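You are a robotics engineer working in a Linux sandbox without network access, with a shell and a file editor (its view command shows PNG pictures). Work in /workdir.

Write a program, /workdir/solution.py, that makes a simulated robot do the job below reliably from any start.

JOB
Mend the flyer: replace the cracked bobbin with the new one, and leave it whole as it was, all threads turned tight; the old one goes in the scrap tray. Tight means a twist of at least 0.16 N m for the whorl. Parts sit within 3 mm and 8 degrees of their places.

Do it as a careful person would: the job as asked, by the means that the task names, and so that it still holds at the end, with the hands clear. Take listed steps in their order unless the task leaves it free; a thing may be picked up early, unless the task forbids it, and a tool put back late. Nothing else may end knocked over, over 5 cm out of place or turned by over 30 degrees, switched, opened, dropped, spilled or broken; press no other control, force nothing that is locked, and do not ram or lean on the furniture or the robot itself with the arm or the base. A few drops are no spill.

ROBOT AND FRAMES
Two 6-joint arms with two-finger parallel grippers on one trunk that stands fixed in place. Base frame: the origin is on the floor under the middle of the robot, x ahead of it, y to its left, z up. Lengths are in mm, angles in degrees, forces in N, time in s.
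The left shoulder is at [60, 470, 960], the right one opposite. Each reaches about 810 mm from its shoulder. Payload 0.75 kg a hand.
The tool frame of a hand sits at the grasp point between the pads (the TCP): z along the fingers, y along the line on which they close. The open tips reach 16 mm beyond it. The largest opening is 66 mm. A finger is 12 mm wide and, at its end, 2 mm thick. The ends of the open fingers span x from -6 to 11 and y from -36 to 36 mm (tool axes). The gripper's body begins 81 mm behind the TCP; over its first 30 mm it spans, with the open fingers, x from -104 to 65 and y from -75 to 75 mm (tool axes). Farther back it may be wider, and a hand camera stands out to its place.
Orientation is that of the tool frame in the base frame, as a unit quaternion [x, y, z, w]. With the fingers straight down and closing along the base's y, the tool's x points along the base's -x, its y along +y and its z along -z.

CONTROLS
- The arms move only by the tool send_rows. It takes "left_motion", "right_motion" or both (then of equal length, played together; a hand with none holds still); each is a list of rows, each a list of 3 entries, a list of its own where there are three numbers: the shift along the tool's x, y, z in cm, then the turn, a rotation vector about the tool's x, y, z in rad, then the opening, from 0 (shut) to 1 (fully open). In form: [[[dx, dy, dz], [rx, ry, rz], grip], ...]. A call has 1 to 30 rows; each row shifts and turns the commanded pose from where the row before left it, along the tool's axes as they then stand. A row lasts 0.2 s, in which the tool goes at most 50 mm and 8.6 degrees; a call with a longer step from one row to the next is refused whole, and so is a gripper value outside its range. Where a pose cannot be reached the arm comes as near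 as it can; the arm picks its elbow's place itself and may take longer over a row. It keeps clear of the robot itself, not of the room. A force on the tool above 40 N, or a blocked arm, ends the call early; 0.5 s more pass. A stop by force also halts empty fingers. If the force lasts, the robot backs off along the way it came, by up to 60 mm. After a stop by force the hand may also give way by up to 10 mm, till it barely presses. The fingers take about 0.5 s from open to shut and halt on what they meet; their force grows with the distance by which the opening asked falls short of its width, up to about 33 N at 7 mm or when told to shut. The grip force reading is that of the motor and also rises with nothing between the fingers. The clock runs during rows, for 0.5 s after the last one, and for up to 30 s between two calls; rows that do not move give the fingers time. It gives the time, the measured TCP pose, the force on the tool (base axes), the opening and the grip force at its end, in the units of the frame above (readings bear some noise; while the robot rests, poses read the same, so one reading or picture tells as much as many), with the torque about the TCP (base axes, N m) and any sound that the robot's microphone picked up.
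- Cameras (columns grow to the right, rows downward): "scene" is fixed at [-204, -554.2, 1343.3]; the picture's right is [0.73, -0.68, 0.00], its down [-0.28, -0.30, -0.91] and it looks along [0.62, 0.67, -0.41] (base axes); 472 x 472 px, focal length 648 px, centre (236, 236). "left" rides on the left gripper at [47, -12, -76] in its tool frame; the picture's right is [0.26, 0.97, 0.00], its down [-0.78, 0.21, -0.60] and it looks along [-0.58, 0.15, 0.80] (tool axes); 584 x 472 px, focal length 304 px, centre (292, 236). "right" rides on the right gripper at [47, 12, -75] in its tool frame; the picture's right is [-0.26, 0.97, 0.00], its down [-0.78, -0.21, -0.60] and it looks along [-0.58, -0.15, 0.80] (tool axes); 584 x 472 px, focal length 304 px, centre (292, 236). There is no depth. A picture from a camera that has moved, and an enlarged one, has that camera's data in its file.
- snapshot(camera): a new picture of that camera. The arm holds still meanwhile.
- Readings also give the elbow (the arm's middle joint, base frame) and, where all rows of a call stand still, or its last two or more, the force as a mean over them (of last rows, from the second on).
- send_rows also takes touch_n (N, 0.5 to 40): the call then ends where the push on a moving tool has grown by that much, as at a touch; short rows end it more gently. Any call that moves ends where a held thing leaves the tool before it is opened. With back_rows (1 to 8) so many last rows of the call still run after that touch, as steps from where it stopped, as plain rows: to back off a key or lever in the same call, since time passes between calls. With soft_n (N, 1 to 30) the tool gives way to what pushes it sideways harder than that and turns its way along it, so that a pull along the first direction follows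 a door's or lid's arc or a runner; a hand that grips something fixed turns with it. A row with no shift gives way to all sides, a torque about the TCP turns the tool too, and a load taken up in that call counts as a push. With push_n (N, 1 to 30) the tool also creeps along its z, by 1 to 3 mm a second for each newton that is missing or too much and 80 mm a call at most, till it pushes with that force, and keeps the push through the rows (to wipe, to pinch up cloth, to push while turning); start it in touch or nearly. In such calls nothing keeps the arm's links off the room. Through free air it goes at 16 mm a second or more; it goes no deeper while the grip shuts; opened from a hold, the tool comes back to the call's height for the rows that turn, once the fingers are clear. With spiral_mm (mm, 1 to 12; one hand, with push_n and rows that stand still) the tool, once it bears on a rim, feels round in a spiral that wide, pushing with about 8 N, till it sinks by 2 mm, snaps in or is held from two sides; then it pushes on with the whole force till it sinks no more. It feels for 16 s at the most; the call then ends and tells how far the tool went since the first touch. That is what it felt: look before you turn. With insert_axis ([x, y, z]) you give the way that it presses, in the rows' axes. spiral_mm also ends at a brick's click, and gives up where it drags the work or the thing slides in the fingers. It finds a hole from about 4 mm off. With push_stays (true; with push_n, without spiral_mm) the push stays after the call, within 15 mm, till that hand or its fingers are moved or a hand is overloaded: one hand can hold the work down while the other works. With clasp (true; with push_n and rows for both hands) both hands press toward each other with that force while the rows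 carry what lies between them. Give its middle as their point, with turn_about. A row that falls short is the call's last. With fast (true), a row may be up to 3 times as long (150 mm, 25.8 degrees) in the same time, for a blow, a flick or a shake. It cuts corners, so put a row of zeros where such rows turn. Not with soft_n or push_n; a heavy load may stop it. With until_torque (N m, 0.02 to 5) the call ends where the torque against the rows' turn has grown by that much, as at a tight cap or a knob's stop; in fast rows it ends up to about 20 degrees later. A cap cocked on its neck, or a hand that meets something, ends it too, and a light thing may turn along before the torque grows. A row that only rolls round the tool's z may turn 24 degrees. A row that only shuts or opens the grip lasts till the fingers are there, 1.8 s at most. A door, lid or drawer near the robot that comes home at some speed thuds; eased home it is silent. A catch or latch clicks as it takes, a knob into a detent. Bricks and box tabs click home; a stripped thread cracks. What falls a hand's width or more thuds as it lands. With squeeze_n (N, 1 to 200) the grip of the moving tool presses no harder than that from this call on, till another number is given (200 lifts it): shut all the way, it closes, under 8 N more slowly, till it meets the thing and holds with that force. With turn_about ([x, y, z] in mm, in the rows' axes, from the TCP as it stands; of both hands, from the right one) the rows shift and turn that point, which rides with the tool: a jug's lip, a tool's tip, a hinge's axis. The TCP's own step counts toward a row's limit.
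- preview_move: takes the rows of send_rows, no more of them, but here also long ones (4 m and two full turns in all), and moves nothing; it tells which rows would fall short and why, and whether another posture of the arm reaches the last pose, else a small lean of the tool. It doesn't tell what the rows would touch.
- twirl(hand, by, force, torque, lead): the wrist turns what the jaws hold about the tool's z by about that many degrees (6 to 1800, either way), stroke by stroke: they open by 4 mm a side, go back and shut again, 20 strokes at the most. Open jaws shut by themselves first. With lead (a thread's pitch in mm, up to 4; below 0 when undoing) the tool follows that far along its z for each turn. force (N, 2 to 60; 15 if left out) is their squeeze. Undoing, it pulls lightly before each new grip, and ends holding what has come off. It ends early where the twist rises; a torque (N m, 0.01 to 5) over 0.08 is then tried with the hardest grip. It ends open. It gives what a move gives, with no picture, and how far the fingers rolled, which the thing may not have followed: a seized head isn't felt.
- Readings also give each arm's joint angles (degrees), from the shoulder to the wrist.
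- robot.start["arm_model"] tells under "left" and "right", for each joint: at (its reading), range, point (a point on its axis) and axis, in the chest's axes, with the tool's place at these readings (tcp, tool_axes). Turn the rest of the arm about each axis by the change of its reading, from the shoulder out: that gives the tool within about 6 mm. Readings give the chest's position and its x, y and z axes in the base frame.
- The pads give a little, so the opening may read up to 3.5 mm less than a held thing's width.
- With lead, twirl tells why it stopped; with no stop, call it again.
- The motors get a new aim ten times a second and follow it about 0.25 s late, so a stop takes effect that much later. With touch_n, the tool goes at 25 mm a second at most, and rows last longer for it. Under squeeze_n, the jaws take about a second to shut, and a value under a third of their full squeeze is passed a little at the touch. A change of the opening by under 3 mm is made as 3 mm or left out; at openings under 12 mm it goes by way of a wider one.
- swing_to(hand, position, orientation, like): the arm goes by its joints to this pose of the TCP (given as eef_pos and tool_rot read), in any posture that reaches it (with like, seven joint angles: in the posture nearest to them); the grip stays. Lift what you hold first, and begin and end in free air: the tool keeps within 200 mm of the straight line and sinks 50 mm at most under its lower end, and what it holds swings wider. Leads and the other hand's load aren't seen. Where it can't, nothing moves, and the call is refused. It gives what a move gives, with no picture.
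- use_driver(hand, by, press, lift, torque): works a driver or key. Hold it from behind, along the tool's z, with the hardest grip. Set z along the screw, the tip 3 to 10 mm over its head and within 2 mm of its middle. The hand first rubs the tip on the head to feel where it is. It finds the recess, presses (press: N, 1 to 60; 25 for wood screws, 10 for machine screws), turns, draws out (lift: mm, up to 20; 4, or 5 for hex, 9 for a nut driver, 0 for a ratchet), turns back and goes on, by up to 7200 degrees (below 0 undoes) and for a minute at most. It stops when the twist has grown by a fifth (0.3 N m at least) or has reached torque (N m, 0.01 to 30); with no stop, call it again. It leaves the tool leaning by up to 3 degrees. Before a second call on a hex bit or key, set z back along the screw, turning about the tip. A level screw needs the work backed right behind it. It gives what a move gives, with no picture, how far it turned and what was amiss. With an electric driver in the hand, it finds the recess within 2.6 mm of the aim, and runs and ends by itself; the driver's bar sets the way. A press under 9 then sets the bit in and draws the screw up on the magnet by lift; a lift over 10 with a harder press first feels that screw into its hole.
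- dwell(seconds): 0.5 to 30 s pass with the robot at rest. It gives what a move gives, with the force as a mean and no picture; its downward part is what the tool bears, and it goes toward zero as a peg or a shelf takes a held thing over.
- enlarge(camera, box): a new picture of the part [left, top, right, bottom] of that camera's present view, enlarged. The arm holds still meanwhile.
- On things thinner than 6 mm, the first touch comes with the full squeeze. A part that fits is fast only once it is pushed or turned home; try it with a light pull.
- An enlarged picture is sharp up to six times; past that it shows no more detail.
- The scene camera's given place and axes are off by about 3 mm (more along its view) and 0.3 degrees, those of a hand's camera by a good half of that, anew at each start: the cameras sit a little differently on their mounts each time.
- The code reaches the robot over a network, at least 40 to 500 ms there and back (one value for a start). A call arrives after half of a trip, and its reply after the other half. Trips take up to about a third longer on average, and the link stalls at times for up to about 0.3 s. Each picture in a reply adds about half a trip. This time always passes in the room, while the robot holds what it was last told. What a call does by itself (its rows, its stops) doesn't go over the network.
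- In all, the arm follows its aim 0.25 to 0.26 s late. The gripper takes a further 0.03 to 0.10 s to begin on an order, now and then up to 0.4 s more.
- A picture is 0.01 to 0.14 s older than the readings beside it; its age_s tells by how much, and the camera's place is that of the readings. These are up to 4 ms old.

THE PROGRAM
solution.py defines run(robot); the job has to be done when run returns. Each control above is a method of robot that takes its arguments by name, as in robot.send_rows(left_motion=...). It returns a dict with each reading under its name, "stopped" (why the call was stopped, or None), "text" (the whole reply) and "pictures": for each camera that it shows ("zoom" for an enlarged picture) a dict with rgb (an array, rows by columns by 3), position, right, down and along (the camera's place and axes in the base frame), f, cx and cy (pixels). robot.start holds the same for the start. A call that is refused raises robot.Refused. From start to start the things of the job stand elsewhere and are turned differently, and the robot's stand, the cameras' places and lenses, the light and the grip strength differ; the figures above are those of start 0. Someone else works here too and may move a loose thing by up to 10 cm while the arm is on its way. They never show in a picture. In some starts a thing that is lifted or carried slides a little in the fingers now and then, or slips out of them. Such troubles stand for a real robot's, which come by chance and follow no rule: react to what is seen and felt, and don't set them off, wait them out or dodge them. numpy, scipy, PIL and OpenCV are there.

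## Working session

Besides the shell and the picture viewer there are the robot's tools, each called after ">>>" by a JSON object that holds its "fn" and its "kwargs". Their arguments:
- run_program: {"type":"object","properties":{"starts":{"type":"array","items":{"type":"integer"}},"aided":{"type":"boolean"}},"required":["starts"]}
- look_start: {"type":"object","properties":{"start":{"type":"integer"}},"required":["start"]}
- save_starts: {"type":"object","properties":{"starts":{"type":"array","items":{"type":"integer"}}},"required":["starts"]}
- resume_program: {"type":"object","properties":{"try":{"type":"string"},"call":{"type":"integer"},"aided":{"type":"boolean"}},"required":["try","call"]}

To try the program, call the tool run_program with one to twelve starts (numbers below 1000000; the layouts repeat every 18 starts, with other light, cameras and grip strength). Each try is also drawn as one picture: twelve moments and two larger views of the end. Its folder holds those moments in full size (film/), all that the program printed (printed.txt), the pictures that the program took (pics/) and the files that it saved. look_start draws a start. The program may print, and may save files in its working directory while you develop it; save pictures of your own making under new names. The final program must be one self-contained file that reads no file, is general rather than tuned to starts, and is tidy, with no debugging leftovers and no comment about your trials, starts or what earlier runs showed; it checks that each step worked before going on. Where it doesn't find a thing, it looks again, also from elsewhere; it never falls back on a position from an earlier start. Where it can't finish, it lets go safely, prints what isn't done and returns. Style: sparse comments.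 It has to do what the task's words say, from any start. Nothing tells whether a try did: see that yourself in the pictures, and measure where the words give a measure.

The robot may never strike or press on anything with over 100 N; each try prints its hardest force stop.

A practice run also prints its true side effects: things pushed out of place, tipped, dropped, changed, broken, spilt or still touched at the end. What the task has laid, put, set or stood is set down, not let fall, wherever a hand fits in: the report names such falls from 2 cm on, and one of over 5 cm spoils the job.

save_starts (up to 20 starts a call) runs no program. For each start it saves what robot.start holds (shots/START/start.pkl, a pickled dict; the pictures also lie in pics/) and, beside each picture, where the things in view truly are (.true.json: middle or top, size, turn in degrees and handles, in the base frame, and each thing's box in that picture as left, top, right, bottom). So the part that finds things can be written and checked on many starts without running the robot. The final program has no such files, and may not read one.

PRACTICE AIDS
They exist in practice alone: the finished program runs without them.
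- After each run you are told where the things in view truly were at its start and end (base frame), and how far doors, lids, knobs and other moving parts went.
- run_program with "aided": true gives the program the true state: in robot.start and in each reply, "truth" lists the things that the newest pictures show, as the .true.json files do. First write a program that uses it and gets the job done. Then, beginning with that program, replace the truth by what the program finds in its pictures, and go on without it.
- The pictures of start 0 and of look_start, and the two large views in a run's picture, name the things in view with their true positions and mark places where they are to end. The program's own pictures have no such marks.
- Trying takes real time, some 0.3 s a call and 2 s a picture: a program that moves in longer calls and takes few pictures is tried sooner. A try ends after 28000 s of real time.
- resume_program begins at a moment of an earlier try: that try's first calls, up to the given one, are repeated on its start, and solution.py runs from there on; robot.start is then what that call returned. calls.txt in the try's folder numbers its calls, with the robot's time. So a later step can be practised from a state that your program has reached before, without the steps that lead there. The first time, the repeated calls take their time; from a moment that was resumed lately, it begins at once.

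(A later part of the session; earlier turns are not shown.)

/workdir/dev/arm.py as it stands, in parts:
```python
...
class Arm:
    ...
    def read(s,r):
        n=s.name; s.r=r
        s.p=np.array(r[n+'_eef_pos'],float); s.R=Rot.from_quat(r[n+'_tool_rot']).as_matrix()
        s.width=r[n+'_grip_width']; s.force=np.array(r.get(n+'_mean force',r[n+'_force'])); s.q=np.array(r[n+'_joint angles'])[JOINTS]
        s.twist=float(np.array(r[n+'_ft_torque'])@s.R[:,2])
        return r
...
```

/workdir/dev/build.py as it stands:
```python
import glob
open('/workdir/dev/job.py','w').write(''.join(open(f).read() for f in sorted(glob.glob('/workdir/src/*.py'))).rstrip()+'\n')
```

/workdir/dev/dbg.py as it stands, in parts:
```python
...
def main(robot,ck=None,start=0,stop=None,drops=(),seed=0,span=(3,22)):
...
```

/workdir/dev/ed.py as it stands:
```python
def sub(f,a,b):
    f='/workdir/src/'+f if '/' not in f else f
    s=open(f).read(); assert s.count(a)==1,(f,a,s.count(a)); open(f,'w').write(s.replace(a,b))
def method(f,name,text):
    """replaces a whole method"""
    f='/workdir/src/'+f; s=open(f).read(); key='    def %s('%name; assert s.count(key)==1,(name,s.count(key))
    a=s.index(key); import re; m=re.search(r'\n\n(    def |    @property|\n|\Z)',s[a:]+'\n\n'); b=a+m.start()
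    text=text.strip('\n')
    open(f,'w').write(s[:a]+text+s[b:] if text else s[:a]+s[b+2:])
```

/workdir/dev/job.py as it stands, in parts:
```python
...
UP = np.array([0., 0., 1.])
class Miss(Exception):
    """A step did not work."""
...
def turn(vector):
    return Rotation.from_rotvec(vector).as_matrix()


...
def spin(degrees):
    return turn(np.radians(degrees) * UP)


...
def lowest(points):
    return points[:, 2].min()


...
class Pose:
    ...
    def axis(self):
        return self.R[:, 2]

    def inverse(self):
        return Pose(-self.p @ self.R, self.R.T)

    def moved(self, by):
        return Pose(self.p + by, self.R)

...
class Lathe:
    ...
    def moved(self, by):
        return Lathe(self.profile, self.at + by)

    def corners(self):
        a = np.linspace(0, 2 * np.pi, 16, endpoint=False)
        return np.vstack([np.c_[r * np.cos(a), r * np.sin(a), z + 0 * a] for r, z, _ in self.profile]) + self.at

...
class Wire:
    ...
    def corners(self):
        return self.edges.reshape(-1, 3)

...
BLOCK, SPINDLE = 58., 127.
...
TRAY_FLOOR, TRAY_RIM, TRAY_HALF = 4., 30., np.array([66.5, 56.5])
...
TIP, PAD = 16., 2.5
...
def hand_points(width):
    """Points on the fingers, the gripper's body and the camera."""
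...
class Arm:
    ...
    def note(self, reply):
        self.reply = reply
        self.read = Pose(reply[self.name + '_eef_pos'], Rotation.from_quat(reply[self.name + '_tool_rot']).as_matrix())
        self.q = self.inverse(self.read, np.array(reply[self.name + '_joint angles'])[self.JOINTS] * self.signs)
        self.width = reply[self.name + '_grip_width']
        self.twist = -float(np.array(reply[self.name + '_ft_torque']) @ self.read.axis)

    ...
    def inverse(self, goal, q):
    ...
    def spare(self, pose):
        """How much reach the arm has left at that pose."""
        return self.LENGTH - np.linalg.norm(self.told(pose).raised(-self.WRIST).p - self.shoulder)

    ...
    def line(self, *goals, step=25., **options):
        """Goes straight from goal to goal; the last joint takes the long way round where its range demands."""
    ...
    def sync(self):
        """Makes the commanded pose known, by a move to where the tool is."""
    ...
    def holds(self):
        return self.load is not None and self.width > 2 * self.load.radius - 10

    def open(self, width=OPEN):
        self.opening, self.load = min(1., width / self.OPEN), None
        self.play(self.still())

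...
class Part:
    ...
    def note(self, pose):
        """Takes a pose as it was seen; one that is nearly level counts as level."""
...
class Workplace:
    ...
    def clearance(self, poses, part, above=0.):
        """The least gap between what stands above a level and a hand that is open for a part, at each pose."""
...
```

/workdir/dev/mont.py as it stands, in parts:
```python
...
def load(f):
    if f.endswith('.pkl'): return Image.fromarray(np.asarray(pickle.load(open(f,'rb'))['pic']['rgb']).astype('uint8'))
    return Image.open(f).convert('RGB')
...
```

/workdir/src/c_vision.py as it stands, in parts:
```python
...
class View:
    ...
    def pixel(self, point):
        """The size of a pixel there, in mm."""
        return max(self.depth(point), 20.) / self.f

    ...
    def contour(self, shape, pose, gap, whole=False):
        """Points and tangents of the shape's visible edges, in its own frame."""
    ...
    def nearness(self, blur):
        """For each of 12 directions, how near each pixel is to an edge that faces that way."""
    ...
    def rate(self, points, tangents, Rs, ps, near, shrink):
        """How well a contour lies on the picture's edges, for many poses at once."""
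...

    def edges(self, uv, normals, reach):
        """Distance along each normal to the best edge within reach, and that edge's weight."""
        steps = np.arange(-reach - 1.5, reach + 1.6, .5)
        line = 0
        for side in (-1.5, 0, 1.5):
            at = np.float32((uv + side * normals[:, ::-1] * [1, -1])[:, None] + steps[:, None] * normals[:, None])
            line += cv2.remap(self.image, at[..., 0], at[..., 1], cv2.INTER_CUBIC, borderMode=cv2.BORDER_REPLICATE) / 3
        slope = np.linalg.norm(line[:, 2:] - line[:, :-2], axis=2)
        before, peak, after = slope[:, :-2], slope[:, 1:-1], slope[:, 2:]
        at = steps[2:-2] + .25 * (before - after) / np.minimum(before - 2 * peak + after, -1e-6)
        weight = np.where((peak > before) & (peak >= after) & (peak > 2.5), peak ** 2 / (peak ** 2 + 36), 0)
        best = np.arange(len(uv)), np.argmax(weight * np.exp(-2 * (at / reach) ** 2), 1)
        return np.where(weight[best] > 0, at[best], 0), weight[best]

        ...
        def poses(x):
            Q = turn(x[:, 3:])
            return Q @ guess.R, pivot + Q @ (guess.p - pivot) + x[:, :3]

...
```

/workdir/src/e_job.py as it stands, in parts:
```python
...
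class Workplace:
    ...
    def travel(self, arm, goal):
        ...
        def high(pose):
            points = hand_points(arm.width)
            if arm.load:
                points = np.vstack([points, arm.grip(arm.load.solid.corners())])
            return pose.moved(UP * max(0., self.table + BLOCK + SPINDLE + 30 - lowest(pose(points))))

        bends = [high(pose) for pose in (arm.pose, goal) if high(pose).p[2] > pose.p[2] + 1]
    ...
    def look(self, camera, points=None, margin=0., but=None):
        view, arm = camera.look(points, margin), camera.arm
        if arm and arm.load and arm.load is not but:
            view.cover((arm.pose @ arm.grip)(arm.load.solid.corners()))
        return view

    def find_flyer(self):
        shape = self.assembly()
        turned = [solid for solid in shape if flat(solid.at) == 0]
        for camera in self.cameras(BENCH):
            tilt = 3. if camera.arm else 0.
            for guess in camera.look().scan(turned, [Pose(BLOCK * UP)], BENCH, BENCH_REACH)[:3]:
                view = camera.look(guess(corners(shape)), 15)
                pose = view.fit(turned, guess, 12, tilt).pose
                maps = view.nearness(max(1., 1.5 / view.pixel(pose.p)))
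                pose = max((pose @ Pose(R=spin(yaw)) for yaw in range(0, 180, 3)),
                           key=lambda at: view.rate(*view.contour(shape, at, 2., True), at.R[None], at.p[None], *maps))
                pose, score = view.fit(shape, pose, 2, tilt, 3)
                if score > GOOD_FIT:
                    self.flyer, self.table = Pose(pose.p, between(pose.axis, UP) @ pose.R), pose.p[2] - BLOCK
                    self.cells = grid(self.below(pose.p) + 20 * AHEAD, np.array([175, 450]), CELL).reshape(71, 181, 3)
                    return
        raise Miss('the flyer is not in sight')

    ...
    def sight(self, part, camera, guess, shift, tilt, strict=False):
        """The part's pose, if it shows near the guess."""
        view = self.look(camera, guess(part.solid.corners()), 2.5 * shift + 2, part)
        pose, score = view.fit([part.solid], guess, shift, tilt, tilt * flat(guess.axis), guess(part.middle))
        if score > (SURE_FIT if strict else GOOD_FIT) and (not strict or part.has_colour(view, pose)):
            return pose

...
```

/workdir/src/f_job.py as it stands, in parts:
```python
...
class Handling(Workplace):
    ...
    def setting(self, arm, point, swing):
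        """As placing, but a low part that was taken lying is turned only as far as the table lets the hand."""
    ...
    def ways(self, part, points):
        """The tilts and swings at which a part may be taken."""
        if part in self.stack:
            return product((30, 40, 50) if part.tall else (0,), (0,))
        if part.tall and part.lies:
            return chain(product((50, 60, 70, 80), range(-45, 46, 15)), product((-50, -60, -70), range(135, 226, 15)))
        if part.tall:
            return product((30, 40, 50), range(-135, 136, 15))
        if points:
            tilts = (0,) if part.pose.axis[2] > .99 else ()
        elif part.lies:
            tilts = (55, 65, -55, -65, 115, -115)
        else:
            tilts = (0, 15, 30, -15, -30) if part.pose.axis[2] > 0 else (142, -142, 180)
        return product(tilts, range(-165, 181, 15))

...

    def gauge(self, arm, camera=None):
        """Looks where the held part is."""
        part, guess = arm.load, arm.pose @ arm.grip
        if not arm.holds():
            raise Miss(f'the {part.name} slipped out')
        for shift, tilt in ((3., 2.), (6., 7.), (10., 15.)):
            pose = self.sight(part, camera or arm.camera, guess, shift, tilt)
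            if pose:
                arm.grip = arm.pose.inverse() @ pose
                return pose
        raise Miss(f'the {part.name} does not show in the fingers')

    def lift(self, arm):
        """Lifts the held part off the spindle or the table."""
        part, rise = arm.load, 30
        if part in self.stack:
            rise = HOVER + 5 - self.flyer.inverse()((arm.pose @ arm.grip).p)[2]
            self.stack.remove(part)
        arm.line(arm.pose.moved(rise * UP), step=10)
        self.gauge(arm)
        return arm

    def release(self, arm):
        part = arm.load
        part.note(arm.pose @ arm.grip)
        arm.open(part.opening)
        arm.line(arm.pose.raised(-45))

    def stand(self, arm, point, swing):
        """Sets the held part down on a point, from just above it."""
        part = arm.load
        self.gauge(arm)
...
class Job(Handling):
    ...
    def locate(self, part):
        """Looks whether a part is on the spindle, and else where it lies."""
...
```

```bash
cd /workdir; cat dev/dbg.py; cat dev/l.sh dev/d.sh dev/s.sh dev/mont.py; ls runs/032_start14 | tail -40
```

```text
"""Development harness: logs calls, draws fits, keeps checkpoints for resuming."""
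import sys,pickle,os,time,numpy as np,cv2
import job
from job import *
np.set_printoptions(precision=2,suppress=True,linewidth=220)
G={'robot':None,'n':0,'truth':{},'fit':0,'clock':0,'quiet':False}
class Spy:
    def __getattr__(s,k):
        if k.startswith('__'): raise AttributeError(k)
        a=getattr(G['robot'],k)
        if k in('start','Refused'): return a
        def call(*x,**kw):
            r=a(*x,**kw); G['n']+=1; G['clock']=r.get('clock',G['clock'])
            for t in r.get('truth') or []: G['truth'][t['name']]=t
            if r.get('stopped'): log('STOP',r['stopped'])
            if k in('send_rows','swing_to','dwell'):
                for line in r['text'].split('\n'):
                    if 'sound' in line or 'heard' in line or 'slip' in line or 'short' in line: log('TEXT',line[:300])
            return r
        return call
def log(*a):
    with open('log.txt','a') as f: print('[%d %.0fs]'%(G['n'],G['clock']),*a,file=f)
def attach(robot):
    G['robot']=robot
    for t in robot.start.get('truth') or []: G['truth'][t['name']]=t
    return Spy()
def truth(name):
    t=G['truth'].get(name); return t and (t.get('centre'),t.get('yaw'),t.get('tilt'))
def checkpoint(tag,state):
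    pickle.dump((state,G['n'],G['truth']),open(f'ck_{tag}.pkl','wb')); log('CHECKPOINT',tag)
def restore(path):
    state,G['n'],G['truth']=pickle.load(open(path,'rb')); return state
def overlay(v,shape,pose,im=None,col=(0,255,0)):
    if im is None: im=np.ascontiguousarray(v.rgb.copy()); im[v.free==0]//=2
    X=v.contour(shape,pose,6*v.pixel(pose.p))[0]
    for u in v.project(pose(X)): cv2.circle(im,(int(round(u[0])),int(round(u[1]))),1,col,-1)
    return im
_fit=View.fit
def fit(s,shape,guess,shift,tilt,yaw=0.,pivot=None):
    f=_fit(s,shape,guess,shift,tilt,yaw,pivot)
    if G['quiet']: return f
    G['fit']+=1; name='f%03d_%d'%(G['n'],G['fit'])
    log(name,'solids',len(shape),'score %.2f'%f.score,'p',f.pose.p,'d',f.pose.p-guess.p,'rot',np.degrees(rotvec(f.pose.R)))
    cv2.imwrite(name+'.jpg',overlay(s,shape,f.pose)[...,::-1],[1,92])
    pickle.dump(dict(view=slim(s),shape=shape,guess=guess,args=(shift,tilt,yaw,pivot),fit=f),open(name+'.fit','wb'))
    return f
def slim(v): return dict(rgb=v.rgb,position=v.eye,right=v.axes[0],down=v.axes[1],along=v.axes[2],f=v.f,cx=v.centre[0]+.5,cy=v.centre[1]+.5,free=np.packbits(v.free))
def fat(d):
    v=View(d); v.free=np.unpackbits(d['free'])[:v.free.size].reshape(v.free.shape); return v
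def keep(tag,v):
    pickle.dump(dict(view=slim(v)),open(tag+'.fit','wb')); cv2.imwrite(tag+'.jpg',v.rgb[...,::-1],[1,92]); return v
View.fit=fit
def show(a,tag=''):
    log(tag,a.name,'p',a.pose.p,'q',a.q,'lag',a.inverse(a.command,a.q)-a.q-a.sag(a.q),'F',np.array(a.reply[a.name+'_force']),'w',a.width,'tw %.2f'%a.twist,'b',a.bias)
def verbose():
    _play=Arm.play
    def play(s,rows,**o):
        try: return _play(s,rows,**o)
        finally: show(s,'    ~ %d rows %s'%(len(rows),o or ''))
    Arm.play=play
def trace(names):
    import functools
    for n in names:
        def wrap(n,f):
            @functools.wraps(f)
            def g(s,*a,**k):
                desc=' '.join(getattr(x,'name',None) or (str(np.round(x,1)) if isinstance(x,(np.ndarray,int,float)) else '') for x in a)
                log('>',n,desc)
                if a and isinstance(a[0],Arm): held=a[0].load; z0=a[0].pose.p[2]
                try: r=f(s,*a,**k)
                except Miss as m:
                    log('!',n,m); raise
                if n in('free_spot','tighten','seated'): log('<',n,r)
                if n=='free_spot':
                    im=np.dstack([np.uint8(np.clip(s.room(s.cells)*2.5+60*s.bare,0,255))]*3); im=cv2.resize(im,None,fx=3,fy=3,interpolation=0)
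                    at=lambda p: tuple(int(v) for v in ((p-s.cells[0,0])[:2]/CELL*3+1)[::-1])
                    for x in s.parts:
                        if x.pose and x not in s.stack and x is not a[0].load: cv2.circle(im,at(x.pose.p),int(x.radius*.6),(0,128,255),2)
                    cv2.circle(im,at(s.flyer.p),30,(255,0,0),2); cv2.circle(im,at(r[0]),int(a[0].load.radius*.6),(0,0,255),2); cv2.imwrite('map.png',im)
                if n=='aimed': log('<',n,'tool off',r.inverse()(a[0].pose.p))
                if n=='plan': log('<',n,r and (r[0].name,r[1:]))
                if n=='held': log('<',n,r.p,r.axis,'grip',a[0].grip.p,a[0].grip.axis)
                if n in('find','stand'):
                    x=a[0] if n=='find' else held; log('<',n,x.pose(x.middle),x.pose.axis,truth({'collar':'leather collar'}.get(x.name,x.name)))
                if n=='comes_free': log('<',n,r,'rose %.1f'%(a[0].pose.p[2]-z0),'undone %.0f'%s.undone)
                if n=='assist': log('<',n,r,s.other(a[0]).error.p)
                if n=='find_tray': log('<',n,s.tray.p,'yaw %.0f'%np.degrees(rotvec(s.tray.R)[2]),truth('scrap tray'))
                if n in('lift','close'): log('<',n,'w',a[0].width,'grip N',a[0].reply[a[0].name+'_grip_force'],a[0].grip and (a[0].grip.p,a[0].grip.axis))
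                if n=='survey': log('<',n,s.flyer.p,[(x.name,x.error.p,np.degrees(rotvec(x.error.R))) for x in s.arms])
                return r
            return g
        setattr(Job,n,wrap(n,getattr(Job,n)))
    if 'DEV' not in G: G['DEV']=1
TRACE='comes_free assist aimed survey find find_tray plan take lift close stand free_spot park unscrew slip_on held seated tighten screw_on let_go locate'.split()
def dropper(seed,lo=3,hi=35):
    """practice only: lets the held part fall after some moving rows"""
    rng=np.random.default_rng(seed); _play=Arm.play
    def play(s,rows,**o):
        if G.get('drop') is not None and s.load and s.opening==0 and not o:
            moving=[i for i,r in enumerate(rows) if np.linalg.norm(r[0])>.3]
            if len(moving)>G['drop']:
                k=moving[G['drop']]; G['drop']=None; w=min(1.,(s.width+9)/66); G['lost']=s.load
                _play(s,rows[:k]+[[r[0],r[1],w] for r in rows[k:k+3]]); s.sync(); log('DROP',s.load.name,'at',(s.pose@s.grip).p)
                _play(s,[[[0,0,0],[0,0,0],w]]*5); s.line(s.pose.raised(-30)) if False else None; s.width=0.; s.opening=0.; raise Miss('dropped for practice')
            G['drop']-=len(moving)
        return _play(s,rows,**o)
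    Arm.play=play
    _holds=Arm.holds; _open=Arm.open
    Arm.holds=lambda s:_holds(s) and s.load is not G.get('lost')
    def opn(s,*a):
        if s.load is G.get('lost'): G['lost']=None
        return _open(s,*a)
    Arm.open=opn
    return lambda: G.__setitem__('drop',int(rng.integers(lo,hi)))
def main(robot,ck=None,start=0,stop=None,drops=(),seed=0,span=(3,22)):
    robot=attach(robot); trace(TRACE); verbose()
    J=restore(ck) if ck else Job(robot)
    steps=J.steps(); arm_drop=dropper(seed+int(abs(robot.start['left_eef_pos'][0])*10),*span)
    try:
        for i in range(start,stop or len(steps)):
            G['drop']=None; i in drops and arm_drop(); log('==== STEP',i,steps[i][0]); J.attempt(*steps[i][1:]); checkpoint('%d'%(i+1),J)
        log('==== DONE'); print('DONE')
    except Miss as m: log('==== GIVE UP',m); print('GIVE UP',m)
    G['drop']=None
    try: J.attempt(J.let_go,None)
    except Miss as m: print('NOT CLEAR',m)
#!/bin/bash
# brief log
grep -v " f[0-9]\|    ~ \|> held\|> aimed\|> plan\|> close\|> lift\|> seated\|> free_spot\|> find\|CHECKPOINT" /workdir/runs/$1/log.txt | cut -c1-${2:-170}
#!/bin/bash
for d in /workdir/runs/$1_start${2:-*}; do echo "== $(basename $d)"; awk '/DROP/{f=1} /< find /{if(f)print; f=0; next} /DROP|< seated True|! [a-z_]* .*(sight|was|get at|room|missed|arm|spindle|fingers|tray)/{k=$0; sub(/^\[[^]]*\] (! [a-z_]* )?/,"",k); if(k!=p) print; p=k; if($0~/! /)f=1} /< plan/{if($0!~/\(0, |\(30, 0/)print}' $d/log.txt | cut -c1-125 | head -${3:-30}; done
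#!/bin/bash
# one-line summaries
for d in /workdir/runs/$1_start*; do echo "== $(basename $d): $(tail -1 $d/printed.txt | cut -c1-150)"; grep -h "^\[[0-9]* [0-9]*s\] ! \|held thing\|DROP" $d/log.txt | awk '{k=$0; sub(/^\[[^]]*\] ! [a-z_]* /,"",k); if(k!=p) print; p=k}' | cut -c1-130 | head -${2:-8}; done
import sys,pickle,numpy as np
from PIL import Image, ImageDraw
def load(f):
    if f.endswith('.pkl'): return Image.fromarray(np.asarray(pickle.load(open(f,'rb'))['pic']['rgb']).astype('uint8'))
    return Image.open(f).convert('RGB')
def mont(ims,out,cols=3,names=None,scale=1):
    ims=[Image.fromarray(i) if isinstance(i,np.ndarray) else i for i in ims]
    if scale!=1: ims=[i.resize((int(i.size[0]*scale),int(i.size[1]*scale)),Image.LANCZOS) for i in ims]
    w=max(i.size[0] for i in ims); h=max(i.size[1] for i in ims)
    M=Image.new('RGB',(w*min(cols,len(ims)),h*((len(ims)+cols-1)//cols))); D=ImageDraw.Draw(M)
    for k,im in enumerate(ims):
        M.paste(im,((k%cols)*w,(k//cols)*h))
        if names: D.rectangle([(k%cols)*w,(k//cols)*h,(k%cols)*w+6*len(names[k])+6,(k//cols)*h+13],fill=(0,0,0)); D.text(((k%cols)*w+3,(k//cols)*h+1),names[k],fill=(255,255,0))
    M.save(out)
if __name__=='__main__':
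    out=sys.argv[1]; cols=int(sys.argv[2]); sc=float(sys.argv[3]); fs=sys.argv[4:]
    mont([load(f) for f in fs],out,cols,[f.split('/')[-1] for f in fs],sc)
f255_93.jpg
f256_94.fit
f256_94.jpg
f260_95.fit
f260_95.jpg
f261_96.fit
f261_96.jpg
f262_97.fit
f262_97.jpg
f266_98.fit
f266_98.jpg
f267_99.fit
f267_99.jpg
f268_100.fit
f268_100.jpg
f272_101.fit
f272_101.jpg
f273_102.fit
f273_102.jpg
f274_103.fit
f274_103.jpg
f278_104.fit
f278_104.jpg
f279_105.fit
f279_105.jpg
f280_106.fit
f280_106.jpg
f284_107.fit
f284_107.jpg
f285_108.fit
f285_108.jpg
f286_109.fit
f286_109.jpg
film
film.png
log.txt
map.png
pics
printed.txt
solution.py
```

```bash
cd /workdir; grep -n "does not show" runs/032_start14/log.txt | head -3; grep -n "does not show" runs/032_start15/log.txt | head -3; n=$(grep -n "does not show" runs/032_start14/log.txt | head -1 | cut -d: -f1); sed -n "$((n-45)),$((n+12))p" runs/032_start14/log.txt | cut -c1-220
```

```text
358:[243 382s] ! assist the new bobbin does not show in the fingers
359:[243 382s] ! slip_on the new bobbin does not show in the fingers
370:[250 396s] ! stand the new bobbin does not show in the fingers
310:[207 353s] ! assist the new bobbin does not show in the fingers
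311:[207 353s] ! slip_on the new bobbin does not show in the fingers
322:[215 366s] ! stand the new bobbin does not show in the fingers
[211 334s] f211_73 solids 9 score 0.25 p [433.2  162.98 848.31] d [ 3.67 -0.81  8.42] rot [ 0.1  -0.39 -0.24]
[212 334s] f212_74 solids 9 score 0.21 p [419.22 157.22 851.56] d [-10.31  -6.57  11.67] rot [-0.14 -0.68  1.98]
[213 334s] f213_75 solids 9 score 0.29 p [434.99 161.94 846.8 ] d [ 5.46 -1.84  6.9 ] rot [ 0.32 -0.36 -0.85]
[214 339s]     ~ 6 rows  left p [297.82 270.41 981.25] q [ 39.36 -28.24 142.3    3.86  24.44   3.49] lag [-0.46  0.01  0.3   0.45 -0.32  0.7 ] F [-0.4 -0.6 -0.9] w 66.0 tw -0.03 b [ 0.32  0.27 -0.05 -0.39 -0.42 -0.43]
[215 339s] f215_76 solids 8 score 0.64 p [429.81 164.68 839.74] d [ 0.28  0.9  -0.15] rot [0.5  0.56 0.08]
[216 342s]     ~ 11 rows  left p [ 355.37  411.26 1248.45] q [ 11.26 -23.38  82.75   1.39  85.56   0.14] lag [ 0.24 -0.72  0.25  0.28  0.36 -0.11] F [-0.1  1.  -1.7] w 66.0 tw -0.01 b [ 0.16  0.27  0.06 -0.23 -0.53 -0.19
[216 342s] > find new bobbin
[217 342s] f217_77 solids 1 score 0.15 p [578.72 289.54 998.37] d [ 0.83 -2.97  4.49] rot [ 0.2   0.58 -3.99]
[219 342s] f219_78 solids 1 score 0.17 p [447.14  84.77 780.88] d [-16.28  -7.18  -1.01] rot [0.08 0.01 0.  ]
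[220 342s] f220_79 solids 1 score 0.18 p [629.42 167.71 783.55] d [-3.64 -4.69  1.66] rot [ 2.9  -0.51 -0.  ]
[221 342s] f221_80 solids 1 score 0.18 p [447.1   84.7  780.41] d [16.09 -2.79 -1.48] rot [-0.46 -0.13 -0.  ]
[222 342s] f222_81 solids 1 score 0.81 p [653.6  196.45 807.42] d [ 1.22 -3.27 -2.42] rot [-89.45  53.2   89.89]
[222 342s] < find [629.73 240.38 807.67] [-0.48  0.88  0.  ] ([629.0, 239.0, 807.0], -151.0, 90)
[222 342s] > take new bobbin [429.5 163.8 979.9]
[222 342s] > plan new bobbin 
[222 342s] < plan ('left', (60, -15))
[224 348s]     ~ 1 rows  left p [ 355.58  410.76 1249.13] q [ 11.25 -23.34  82.61   1.52  85.54   0.23] lag [ 0.   -0.04  0.13 -0.13  0.02 -0.09] F [-0.8 -0.7  1.4] w 66.0 tw -0.02 b [ 0.24  0.02  0.14 -0.14 -0.4  -0.23]
[225 355s]     ~ 30 rows  left p [580.27 301.65 862.13] q [  13.29   29.59   93.11   29.54   29.66 -105.  ] lag [-0.17 -0.01  0.29  0.79 -0.16  0.76] F [-1.8 -0.1 -0.1] w 66.0 tw 0.00 b [ 0.24  0.02  0.14 -0.14 -0.4  -0.
[225 355s] > aimed left new bobbin 60 -15 6
[226 355s] f226_82 solids 1 score 0.70 p [651.42 203.91 806.73] d [-2.18  7.47 -0.69] rot [-90.82  51.63  91.46]
[226 355s] < aimed tool off [  7.07  -3.22 -61.5 ]
[227 357s]     ~ 5 rows  left p [589.33 296.18 834.13] q [  14.22   33.92   91.53   29.26   26.08 -107.59] lag [-0.12 -0.05  0.39  0.93 -0.22  1.28] F [ 1.1  0.5 -0.5] w 66.0 tw 0.02 b [ 0.18  0.02  0.25  0.14 -0.46  0.0
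[227 357s] > aimed left new bobbin 60 -15 2
[228 357s] f228_83 solids 1 score 0.70 p [650.85 202.86 806.97] d [-0.57 -1.05  0.23] rot [-90.86  51.66  91.4 ]
[228 357s] < aimed tool off [  0.5   -1.73 -32.2 ]
[229 359s]     ~ 5 rows  left p [600.53 285.98 806.83] q [  15.09   39.01   88.25   30.64   23.93 -106.16] lag [-0.13  0.34 -0.61  0.23  0.52  0.01] F [-2.9  0.5  0. ] w 66.0 tw 0.03 b [ 0.14 -0.    0.38  0.47 -0.54  0.3
[230 361s]     ~ 4 rows  left p [602.33 284.78 807.53] q [  15.25   39.07   88.24   30.91   23.16 -105.96] lag [-0.07  0.03  0.01 -0.27  0.12 -0.2 ] F [-2.6  0.3  0. ] w 66.0 tw 0.01 b [ 0.1   0.12  0.17  0.55 -0.35  0.3
[231 362s]     ~ 4 rows  left p [601.54 284.47 804.41] q [  15.17   39.39   88.35   32.14   23.08 -104.68] lag [-0.02 -0.23 -0.1  -1.23  0.21 -1.28] F [-3.3  1.   0.4] w 66.0 tw 0.01 b [ 0.07  0.13  0.17  0.45 -0.31  0.3
[232 364s]     ~ 4 rows  left p [602.93 285.87 805.21] q [  15.02   39.36   88.33   32.27   22.86 -104.75] lag [-0.02 -0.19  0.02 -0.13  0.43  0.07] F [-0.4  0.2 -0.4] w 66.0 tw 0.02 b [ 0.06  0.05  0.13  0.1  -0.24 -0.0
[233 365s]     ~ 4 rows  left p [600.55 284.96 805.28] q [  14.97   39.25   88.35   32.65   23.77 -104.5 ] lag [ 0.   -0.07 -0.02 -0.38 -0.42 -0.25] F [ 1.1  0.  -0.3] w 66.0 tw 0.01 b [ 0.06 -0.02  0.14  0.06 -0.09 -0. 
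[233 365s] > close left new bobbin
[234 367s]     ~ 1 rows {'squeeze_n': 40} left p [602.24 285.27 805.7 ] q [  15.02   39.31   88.21   32.19   23.33 -104.78] lag [-0.05 -0.11  0.12  0.22  0.16  0.12] F [ 1.1 -0.1  0.1] w 52.5 tw 0.01 b [ 0.06 -0.04  0.14
[234 367s] < close w 52.5 grip N 23.0 (array([49.29,  1.4 , 81.98]), array([-0.49, -0.02, -0.87]))
[234 367s] > lift left
[235 368s]     ~ 6 rows  left p [599.53 286.48 828.13] q [  15.08   36.4    88.38   28.08   25.96 -109.23] lag [-0.05 -0.45 -0.68 -0.06  0.72 -0.15] F [ 4.1 -0.8 -3. ] w 52.5 tw -0.02 b [ 0.06 -0.04  0.14 -0.07 -0.24 -0.
[236 368s] f236_84 solids 1 score 0.76 p [648.69 203.56 829.53] d [ 0.13 -0.05  1.  ] rot [-90.93  50.82  91.72]
[236 368s] < lift w 52.5 grip N 23.1 (array([84.49, -0.17, 46.43]), array([-0.86,  0.  , -0.51]))
[236 368s] > slip_on left 0.0
[238 378s]     ~ 38 rows  left p [ 432.21  163.41 1082.68] q [ 38.89  -6.12 111.6    6.23  14.56   6.  ] lag [ 0.17 -0.15 -0.34  0.05  0.14 -0.1 ] F [ 0.8 -1.3 -0.3] w 52.5 tw 0.01 b [ 0.06 -0.04  0.14 -0.07 -0.24 -0.09]
[238 378s] > assist left
[239 382s]     ~ 19 rows  right p [458.74  -2.6  980.  ] q [ 38.48  39.82  53.69  39.09  67.78 -67.42] lag [-0.12 -0.18  0.39  0.22  0.01 -0.13] F [-1.9 -0.9 -0.6] w 66.0 tw -0.00 b [-0.07 -0.02 -0.06  0.08 -0.14 -0.05]
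[240 382s] f240_85 solids 8 score 0.63 p [429.15 159.02 839.29] d [-0.38 -4.76 -0.6 ] rot [-0.09 -0.23  0.9 ]
[241 382s] f241_86 solids 1 score 0.19 p [430.23 162.89 989.72] d [ 0.39 -2.92  3.39] rot [  2.18  -1.5  -24.6 ]
[242 382s] f242_87 solids 1 score 0.21 p [418.63 162.43 976.53] d [-11.2   -3.38  -9.8 ] rot [ -3.4    0.89 -24.61]
[243 382s] f243_88 solids 1 score 0.21 p [429.61 186.2  987.8 ] d [-0.23 20.39  1.46] rot [ 15.98  -1.16 -24.42]
[243 382s] ! assist the new bobbin does not show in the fingers
[243 382s] ! slip_on the new bobbin does not show in the fingers
[243 382s] > let_go 
[245 390s]     ~ 19 rows  right p [ 344.78 -410.81 1251.23] q [  8.25 -26.09  84.05   2.76  87.95  -0.17] lag [ 0.04  1.06 -0.68 -0.03  0.02  0.07] F [-1.6 -1.2 -3.9] w 66.0 tw -0.00 b [-0.11 -0.08  0.08  0.16 -0.14 -0.0
[246 391s] > park left
[246 391s] > free_spot left
[246 391s] < free_spot (array([464.53, 298.78, 781.9 ]), -90)
[247 396s]     ~ 21 rows  left p [ 463.06  295.81 1012.51] q [  2.1   26.99  79.5   55.09  99.27 115.96] lag [-0.19  0.09  0.04  0.5   0.2   0.04] F [-3.4 -0.3 -1.7] w 52.5 tw -0.03 b [ 0.12 -0.1   0.02 -0.06 -0.19 -0.12
[247 396s] > stand left [464.5 298.8 781.9] -90
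[248 396s] f248_89 solids 1 score 0.12 p [463.   302.96 922.23] d [-1.64  3.73  6.06] rot [  1.26   2.08 -98.18]
[249 396s] f249_90 solids 1 score 0.18 p [478.51 316.62 931.59] d [13.88 17.39 15.42] rot [ 17.37   5.88 -97.42]
[250 396s] f250_91 solids 1 score 0.22 p [473.93 310.75 936.75] d [ 9.3  11.52 20.57] rot [ 31.72  12.88 -95.61]
[250 396s] ! stand the new bobbin does not show in the fingers
```

```bash
cd /workdir; python3 dev/mont.py /tmp/m.png 3 0.8 runs/032_start14/f236_84.jpg runs/032_start14/f241_86.jpg runs/032_start14/f243_88.jpg runs/032_start14/f248_89.jpg runs/032_start15/f207*.jpg runs/032_start15/f215*.jpg; n=310; sed -n "$((n-14)),$((n+14))p" runs/032_start15/log.txt | cut -c1-200
```

```text
[198 338s]     ~ 1 rows {'squeeze_n': 40} right p [531.93 -23.12 810.77] q [36.95 67.02 29.32 21.35 70.57 97.59] lag [ 0.03  0.05 -0.02 -0.06  0.08  0.18] F [ 6.7  5.  -0.4] w 53.2 tw 0.01 b [-0.06 -0
[198 338s] < close w 53.2 grip N 29.1 None
[198 338s] > lift right
[199 340s]     ~ 6 rows  right p [530.4  -25.01 833.36] q [36.98 65.08 28.75 20.73 73.25 98.79] lag [-0.02 -0.43 -0.38  0.27 -0.01  0.05] F [ 3.4  2.4 -1.1] w 53.2 tw 0.00 b [-0.06 -0.11 -0.    0.15 -
[200 340s] f200_68 solids 1 score 0.81 p [491.05  65.74 836.61] d [ 2.39  3.92 -0.77] rot [ 52.21  79.83 -51.17]
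[200 340s] < lift w 53.2 grip N 28.9 (array([92.28, -2.5 , 35.67]), array([-0.93,  0.03, -0.37]))
[200 340s] > slip_on right 0.0
[202 349s]     ~ 35 rows  right p [ 431.02   61.58 1083.24] q [54.37 22.17 78.89  9.19 12.13 -8.43] lag [ 0.01 -0.4  -0.08  0.39 -0.3  -0.53] F [-1.6 -1.5 -3. ] w 53.2 tw -0.02 b [-0.06 -0.11 -0.    0
[202 349s] > assist right
[203 353s]     ~ 17 rows  left p [422.96 228.83 983.77] q [ 17.74   7.46 104.79  45.15  60.03  88.76] lag [-0.43  0.35  0.35  0.63  0.01  0.66] F [-1.  -0.5 -0.6] w 66.0 tw -0.01 b [ 0.25 -0.41  0.04 
[204 353s] f204_69 solids 8 score 0.73 p [426.48  66.28 834.44] d [-3.09  5.56 -6.  ] rot [ 1.02  0.56 -0.45]
[205 353s] f205_70 solids 1 score 0.19 p [426.57  58.42 980.57] d [-2.32 -1.46 -3.75] rot [ 1.75  3.27 46.56]
[206 353s] f206_71 solids 1 score 0.24 p [426.86  63.72 973.61] d [ -2.03   3.84 -10.71] rot [ 4.83  0.7  46.56]
[207 353s] f207_72 solids 1 score 0.23 p [ 423.26   87.01 1004.89] d [-5.63 27.14 20.57] rot [27.24 -2.11 45.87]
[207 353s] ! assist the new bobbin does not show in the fingers
[207 353s] ! slip_on the new bobbin does not show in the fingers
[207 353s] > let_go 
[209 361s]     ~ 17 rows  left p [ 349.08  411.17 1249.25] q [ 11.65 -25.13  84.08  -0.49  88.28  -1.79] lag [ 0.06 -0.01  0.04  0.18 -0.43 -0.03] F [1.  0.4 1.7] w 66.0 tw 0.01 b [ 0.1  -0.29  0.16  
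[210 362s] > park right
[210 362s] > free_spot right
[211 362s] < free_spot (array([344.58,  15.72, 782.44]), -45)
[212 366s]     ~ 15 rows  right p [ 343.11   15.99 1024.78] q [ 76.13  22.44  90.79 -79.19  54.75 105.72] lag [-0.27  0.93  0.12 -0.45  0.03  0.48] F [-4.4 -2.7  2.5] w 53.0 tw -0.01 b [-0.06 -0.25 -0
[212 366s] > stand right [344.6  15.7 782.4] -45
[213 366s] f213_73 solids 1 score 0.12 p [342.41  15.58 925.2 ] d [ 0.69 -1.82 -0.64] rot [1.91 2.35 6.4 ]
[214 366s] f214_74 solids 1 score 0.23 p [337.66  16.41 932.4 ] d [-4.06 -0.99  6.56] rot [ 2.08 12.5   6.31]
[215 366s] f215_75 solids 1 score 0.17 p [320.24  15.01 932.45] d [-21.48  -2.39   6.61] rot [-2.15 28.86  6.11]
[215 366s] ! stand the new bobbin does not show in the fingers
[215 366s] ! park the new bobbin does not show in the fingers
[215 366s] ! let_go the new bobbin does not show in the fingers
```

View /tmp/m.png

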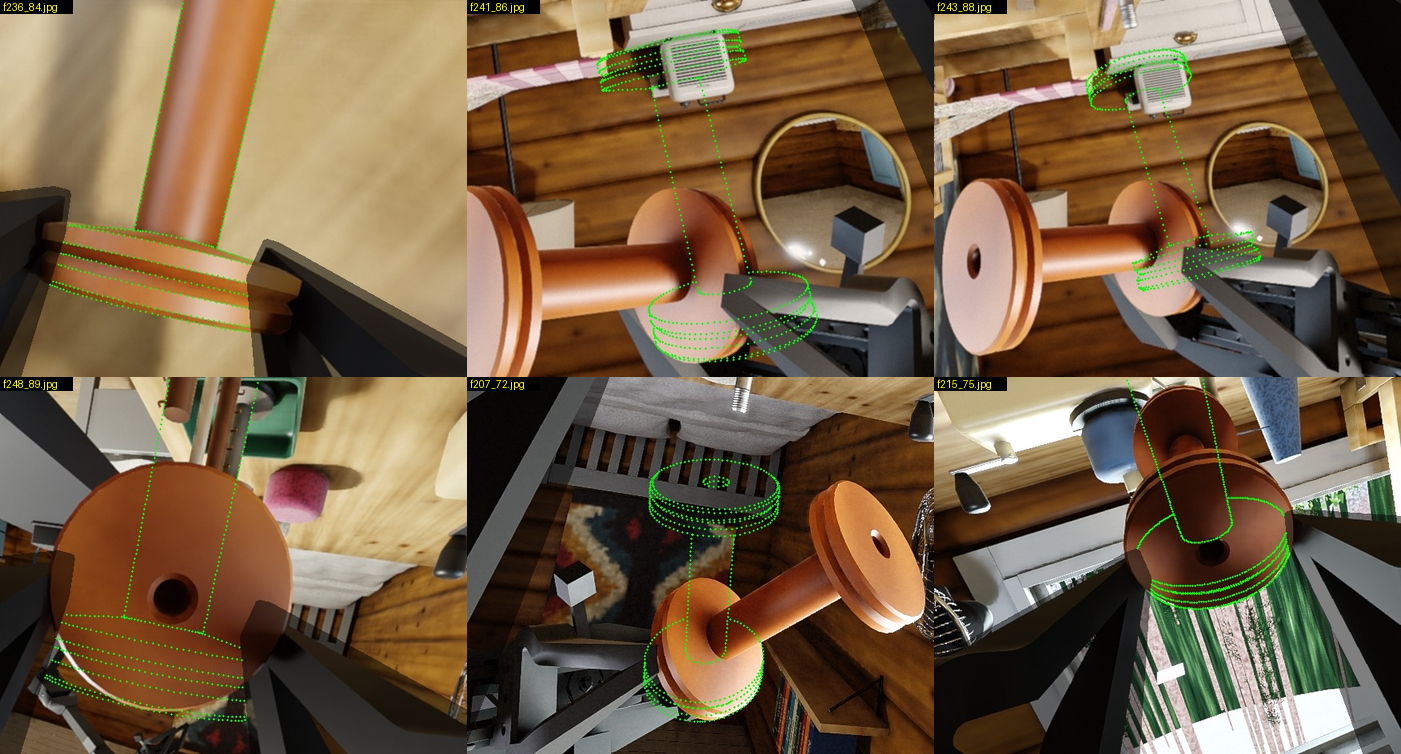

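```bash
cd /workdir; cat dev/ed.py; cp -r src src_v2; cat > /tmp/e.py <<'EOF'
import sys; sys.path.insert(0,'dev')
from ed import *
sub('src/c_vision.py','''    def edges(self, uv, normals, reach):''','''    def rank(self, shape, poses, blur):
        """The poses, the best match with the picture first."""
        maps = self.nearness(max(1., blur / self.pixel(poses[0].p)))
        return sorted(poses, key=lambda at: -self.rate(*self.contour(shape, at, 2., True), at.R[None], at.p[None], *maps))

    def edges(self, uv, normals, reach):''')
sub('src/e_job.py','''                maps = view.nearness(max(1., 1.5 / view.pixel(pose.p)))
                pose = max((pose @ Pose(R=spin(yaw)) for yaw in range(0, 180, 3)),
                           key=lambda at: view.rate(*view.contour(shape, at, 2., True), at.R[None], at.p[None], *maps))
''','''                pose = view.rank(shape, [pose @ Pose(R=spin(yaw)) for yaw in range(0, 180, 3)], 1.5)[0]
''')
sub('src/e_job.py','''            points = hand_points(arm.width)
            if arm.load:
                points = np.vstack([points, arm.grip(arm.load.solid.corners())])
            return pose.moved(UP * max(0., self.table + BLOCK + SPINDLE + 30 - lowest(pose(points))))
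''','''            low = lowest(pose(hand_points(arm.width)))
            if arm.load:
                low = min(low, pose.p[2] - np.linalg.norm(arm.grip(arm.load.solid.corners()), axis=1).max())
            return pose.moved(UP * max(0., self.table + BLOCK + SPINDLE + 30 - low))
''')
sub('src/f_job.py','''        if part.tall and part.lies:
            return chain(product((50, 60, 70, 80), range(-45, 46, 15)), product((-50, -60, -70), range(135, 226, 15)))
        if part.tall:
            return product((30, 40, 50), range(-135, 136, 15))
        if points:
            tilts = (0,) if part.pose.axis[2] > .99 else ()
        elif part.lies:
''','''        if points and part.pose.axis[2] < .99:
            return ()
        if part.tall and part.lies:
            return chain(product((50, 60, 70, 80), range(-45, 46, 15)), product((-50, -60, -70), range(135, 226, 15)))
        if part.tall:
            return product((30, 40, 50), range(-135, 136, 15))
        if points:
            tilts = (0,)
        elif part.lies:
''')
method('src/f_job.py','gauge','''    def gauge(self, arm, camera=None):
        """Looks where the held part is; it may have slid, or swung about the line between the pads."""
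        def guesses():
            yield from ((arm.pose @ arm.grip, *slack) for slack in ((3., 2.), (6., 7.), (10., 15.)))
            pads = arm.pose @ Pose([PAD, 0, 0])
            swung = [pads @ Pose(R=turn([0, a, 0])) @ arm.grip.moved([-PAD, 0, 0]) for a in np.arange(-2, 2, .1)]
            yield from ((pose, 5., 5.) for pose in self.look(camera, but=part).rank([part.solid], swung, 3)[:3])

        part, camera = arm.load, camera or arm.camera
        if not arm.holds():
            raise Miss(f'the {part.name} slipped out')
        for guess in guesses():
            pose = self.sight(part, camera, *guess)
            if pose:
                arm.grip = arm.pose.inverse() @ pose
                return pose
        raise Miss(f'the {part.name} does not show in the fingers')
''')
sub('src/f_job.py','''        part, rise = arm.load, 30
''','''        part = arm.load
        rise = 130 if part.tall and part.lies else 30
''')
sub('src/f_job.py','''        part = arm.load
        self.gauge(arm)
        arm.line(self.setting(arm, point + 12 * UP, swing), step=15)
''','''        part = arm.load
        try:
            self.gauge(arm)
        except Miss:
            if not arm.holds():
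                raise
        arm.line(self.setting(arm, point + 12 * UP, swing), step=15)
''')
EOF
python3 /tmp/e.py && python3 dev/build.py; grep -n "CHECKPOINT\|DROP\|> find" runs/032_start14/log.txt | head -20; grep -n "CHECKPOINT\|DROP\|> find" runs/032_start15/log.txt | head -20; cat dev/stub.py; sed -n 214,224p runs/032_start14/calls.txt | cut -c1-150
```

```text
def sub(f,a,b):
    f='/workdir/src/'+f if '/' not in f else f
    s=open(f).read(); assert s.count(a)==1,(f,a,s.count(a)); open(f,'w').write(s.replace(a,b))
def method(f,name,text):
    """replaces a whole method"""
    f='/workdir/src/'+f; s=open(f).read(); key='    def %s('%name; assert s.count(key)==1,(name,s.count(key))
    a=s.index(key); import re; m=re.search(r'\n\n(    def |    @property|\n|\Z)',s[a:]+'\n\n'); b=a+m.start()
    text=text.strip('\n')
    open(f,'w').write(s[:a]+text+s[b:] if text else s[:a]+s[b+2:])
18:[19 34s] > find new bobbin
21:[21 34s] > find_tray 
29:[22 34s] CHECKPOINT 1
86:[60 118s] DROP whorl at [417.62 343.97 915.59]
102:[72 137s] > find whorl
113:[83 145s] CHECKPOINT 2
145:[98 173s] DROP collar at [368.11 309.15 996.01]
161:[110 191s] > find collar
169:[118 198s] CHECKPOINT 3
171:[118 198s] > find_tray 
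193:[130 218s] DROP cracked bobbin at [430.77 159.98 944.93]
206:[139 228s] > find_tray 
234:[155 255s] > find_tray 
246:[163 264s] CHECKPOINT 4
268:[178 288s] > find new bobbin
304:[203 324s] DROP new bobbin at [577.79 292.46 993.18]
319:[216 342s] > find new bobbin
18:[19 35s] > find new bobbin
21:[21 35s] > find_tray 
29:[22 35s] CHECKPOINT 1
91:[65 131s] > find new bobbin
97:[69 135s] DROP whorl at [388.52 254.89 807.86]
114:[81 157s] > find whorl
118:[84 157s] CHECKPOINT 2
153:[102 188s] DROP collar at [420.14  95.56 990.96]
169:[114 209s] > find collar
176:[120 209s] CHECKPOINT 3
178:[120 209s] > find_tray 
205:[135 237s] DROP cracked bobbin at [ 419.57  -32.98 1000.39]
219:[148 258s] > find cracked bobbin
226:[154 258s] > find_tray 
231:[155 258s] CHECKPOINT 4
258:[169 290s] DROP new bobbin at [456.71  96.23 999.13]
273:[182 311s] > find new bobbin
import sys; sys.path.insert(0,'/workdir/dev')
import dbg
def run(robot):
    dbg.main(robot)
214 338.9 s send_rows
215 339.0 s enlarge
216 342.2 s send_rows
217 342.2 s enlarge
218 342.6 s snapshot
219 344.4 s enlarge
220 344.9 s enlarge
221 345.4 s enlarge
222 346.1 s enlarge
223 347.6 s swing_to
224 348.3 s send_rowsTraceback (most recent call last):
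  File "/tmp/e.py", line 40, in <module>
    method('src/f_job.py','gauge','''    def gauge(self, arm, camera=None):
    ~~~~~~^^^^^^^^^^^^^^^^^^^^^^^^^^^^^^^^^^^^^^^^^^^^^^^^^^^^^^^^^^^^^^^^^
            """Looks where the held part is; it may have slid, or swung about the line between the pads."""
            ^^^^^^^^^^^^^^^^^^^^^^^^^^^^^^^^^^^^^^^^^^^^^^^^^^^^^^^^^^^^^^^^^^^^^^^^^^^^^^^^^^^^^^^^^^^^^^^
    ...<14 lines>...
            raise Miss(f'the {part.name} does not show in the fingers')
            ^^^^^^^^^^^^^^^^^^^^^^^^^^^^^^^^^^^^^^^^^^^^^^^^^^^^^^^^^^^
    ''')
    ^^^^
  File "/workdir/dev/ed.py", line 6, in method
    f='/workdir/src/'+f; s=open(f).read(); key='    def %s('%name; assert s.count(key)==1,(name,s.count(key))
                           ~~~~^^^
FileNotFoundError: [Errno 2] No such file or directory: '/workdir/src/src/f_job.py'
```

```bash
cd /workdir; cp src_v2/* src/; python3 - <<'EOF'
s=open('/tmp/e.py').read().replace("method('src/f_job.py'","method('f_job.py'")
s=s[:s.rindex("sub('src/f_job.py'")]
s+='''
sub('src/f_job.py',"""        part = arm.load
        self.gauge(arm)
        arm.line(self.setting(arm, point + 12 * UP, swing), step=15)
""","""        part = arm.load
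        arm.line(self.setting(arm, point + 12 * UP, swing), step=15)
""")
sub('src/f_job.py',"""            if self.clearance([self.setting(arm, spot, swing)], arm.load)[0] > 6:
""","""            try:
                self.gauge(arm)
            except Miss:
                if not arm.holds():
                    raise
            pose = self.setting(arm, spot, swing)
            if arm.spare(pose) > -15 and self.clearance([pose], arm.load)[0] > 6:
""")
sub('src/f_job.py',"""                self.stand(arm, self.tray([0, 0, TRAY_FLOOR]), swing)
""","""                self.gauge(arm)
                self.stand(arm, self.tray([0, 0, TRAY_FLOOR]), swing)
""")
'''
exec(s)
EOF
python3 dev/build.py; python3 - <<'EOF'
import sys; sys.path.insert(0,'/workdir/dev')
from ed import *
sub('/workdir/dev/dbg.py','''def main(robot,ck=None,start=0,stop=None,drops=(),seed=0,span=(3,22)):''','''def main(robot,ck=None,start=0,stop=None,drops=(),seed=0,span=(3,22),pre=None):''')
sub('/workdir/dev/dbg.py','''    try:
        for i in range(start''','''    try:
        if pre:
            for a in J.arms: a.note(robot.start); a.sync()
            pre(J)
        for i in range(start''')
EOF
cat > solution.py <<'EOF'
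import sys; sys.path.insert(0,'/workdir/dev')
import dbg
def pre(J):
    for a in J.arms: a.open()
    J.locate(J.new)
def run(robot):
    dbg.main(robot,ck='/workdir/runs/032_start14/ck_4.pkl',start=4,pre=pre)
EOF
```

```text
(no output)
```

>>> {"fn": "resume_program", "kwargs": {"try": "032_start14", "call": 216, "aided": true}}

```text
start 14: the program ran to its end; ended at 779 s after 290 calls; force stops 0; side effects: none; picture: runs/033_start14/film.png
truly, at the start (base frame, mm): new bobbin middle [534.0, 238.0, 830.0], turned 157.0 degrees; leather collar middle [430.0, 160.0, 945.0], turned -90.0 degrees; whorl middle [430.0, 160.0, 963.0], turned -90.0 degrees; cracked bobbin middle [430.0, 160.0, 888.0], turned -90.0 degrees; scrap tray inside top [415.0, -5.0, 784.0], turned -90.0 degrees; scrap tray middle [415.0, -5.0, 795.0], turned -90.0 degrees; cake of yarn middle [480.0, -185.0, 807.0], turned -90.0 degrees; cake of yarn middle [440.0, -305.0, 807.0], turned -90.0 degrees; yarn winder crank middle [650.0, -65.0, 882.0], turned to 0.0 degrees (shut 0.0, open 360.0)
truly, at the end (base frame, mm): new bobbin middle [430.0, 159.0, 888.0], turned -28.0 degrees; leather collar middle [430.0, 159.0, 945.0], turned 122.0 degrees; whorl middle [430.0, 160.0, 963.0], turned 105.0 degrees; cracked bobbin middle [419.0, 1.0, 834.0], turned -48.0 degrees; scrap tray inside top [415.0, -5.0, 784.0], turned -90.0 degrees
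truly, parts that move: yarn winder crank turns from 0 (shut) to 360 (open) degrees: 0 at the start, 0 to 0 on the way, 0 at the end; fifth handwork table drawer slides from 0 (shut) to 340 (open) mm: 0 at the start, 0 to 0 on the way, 0 at the end; fourth handwork table drawer slides from 0 (shut) to 340 (open) mm: 0 at the start, 0 to 0 on the way, 0 at the end; third handwork table drawer slides from 0 (shut) to 340 (open) mm: 0 at the start, 0 to 0 on the way, 0 at the end; last handwork table drawer slides from 0 (shut) to 340 (open) mm: 0 at the start, 0 to 0 on the way, 0 at the end
Trying again: the new bobbin does not show in the fingers.
DONE
```

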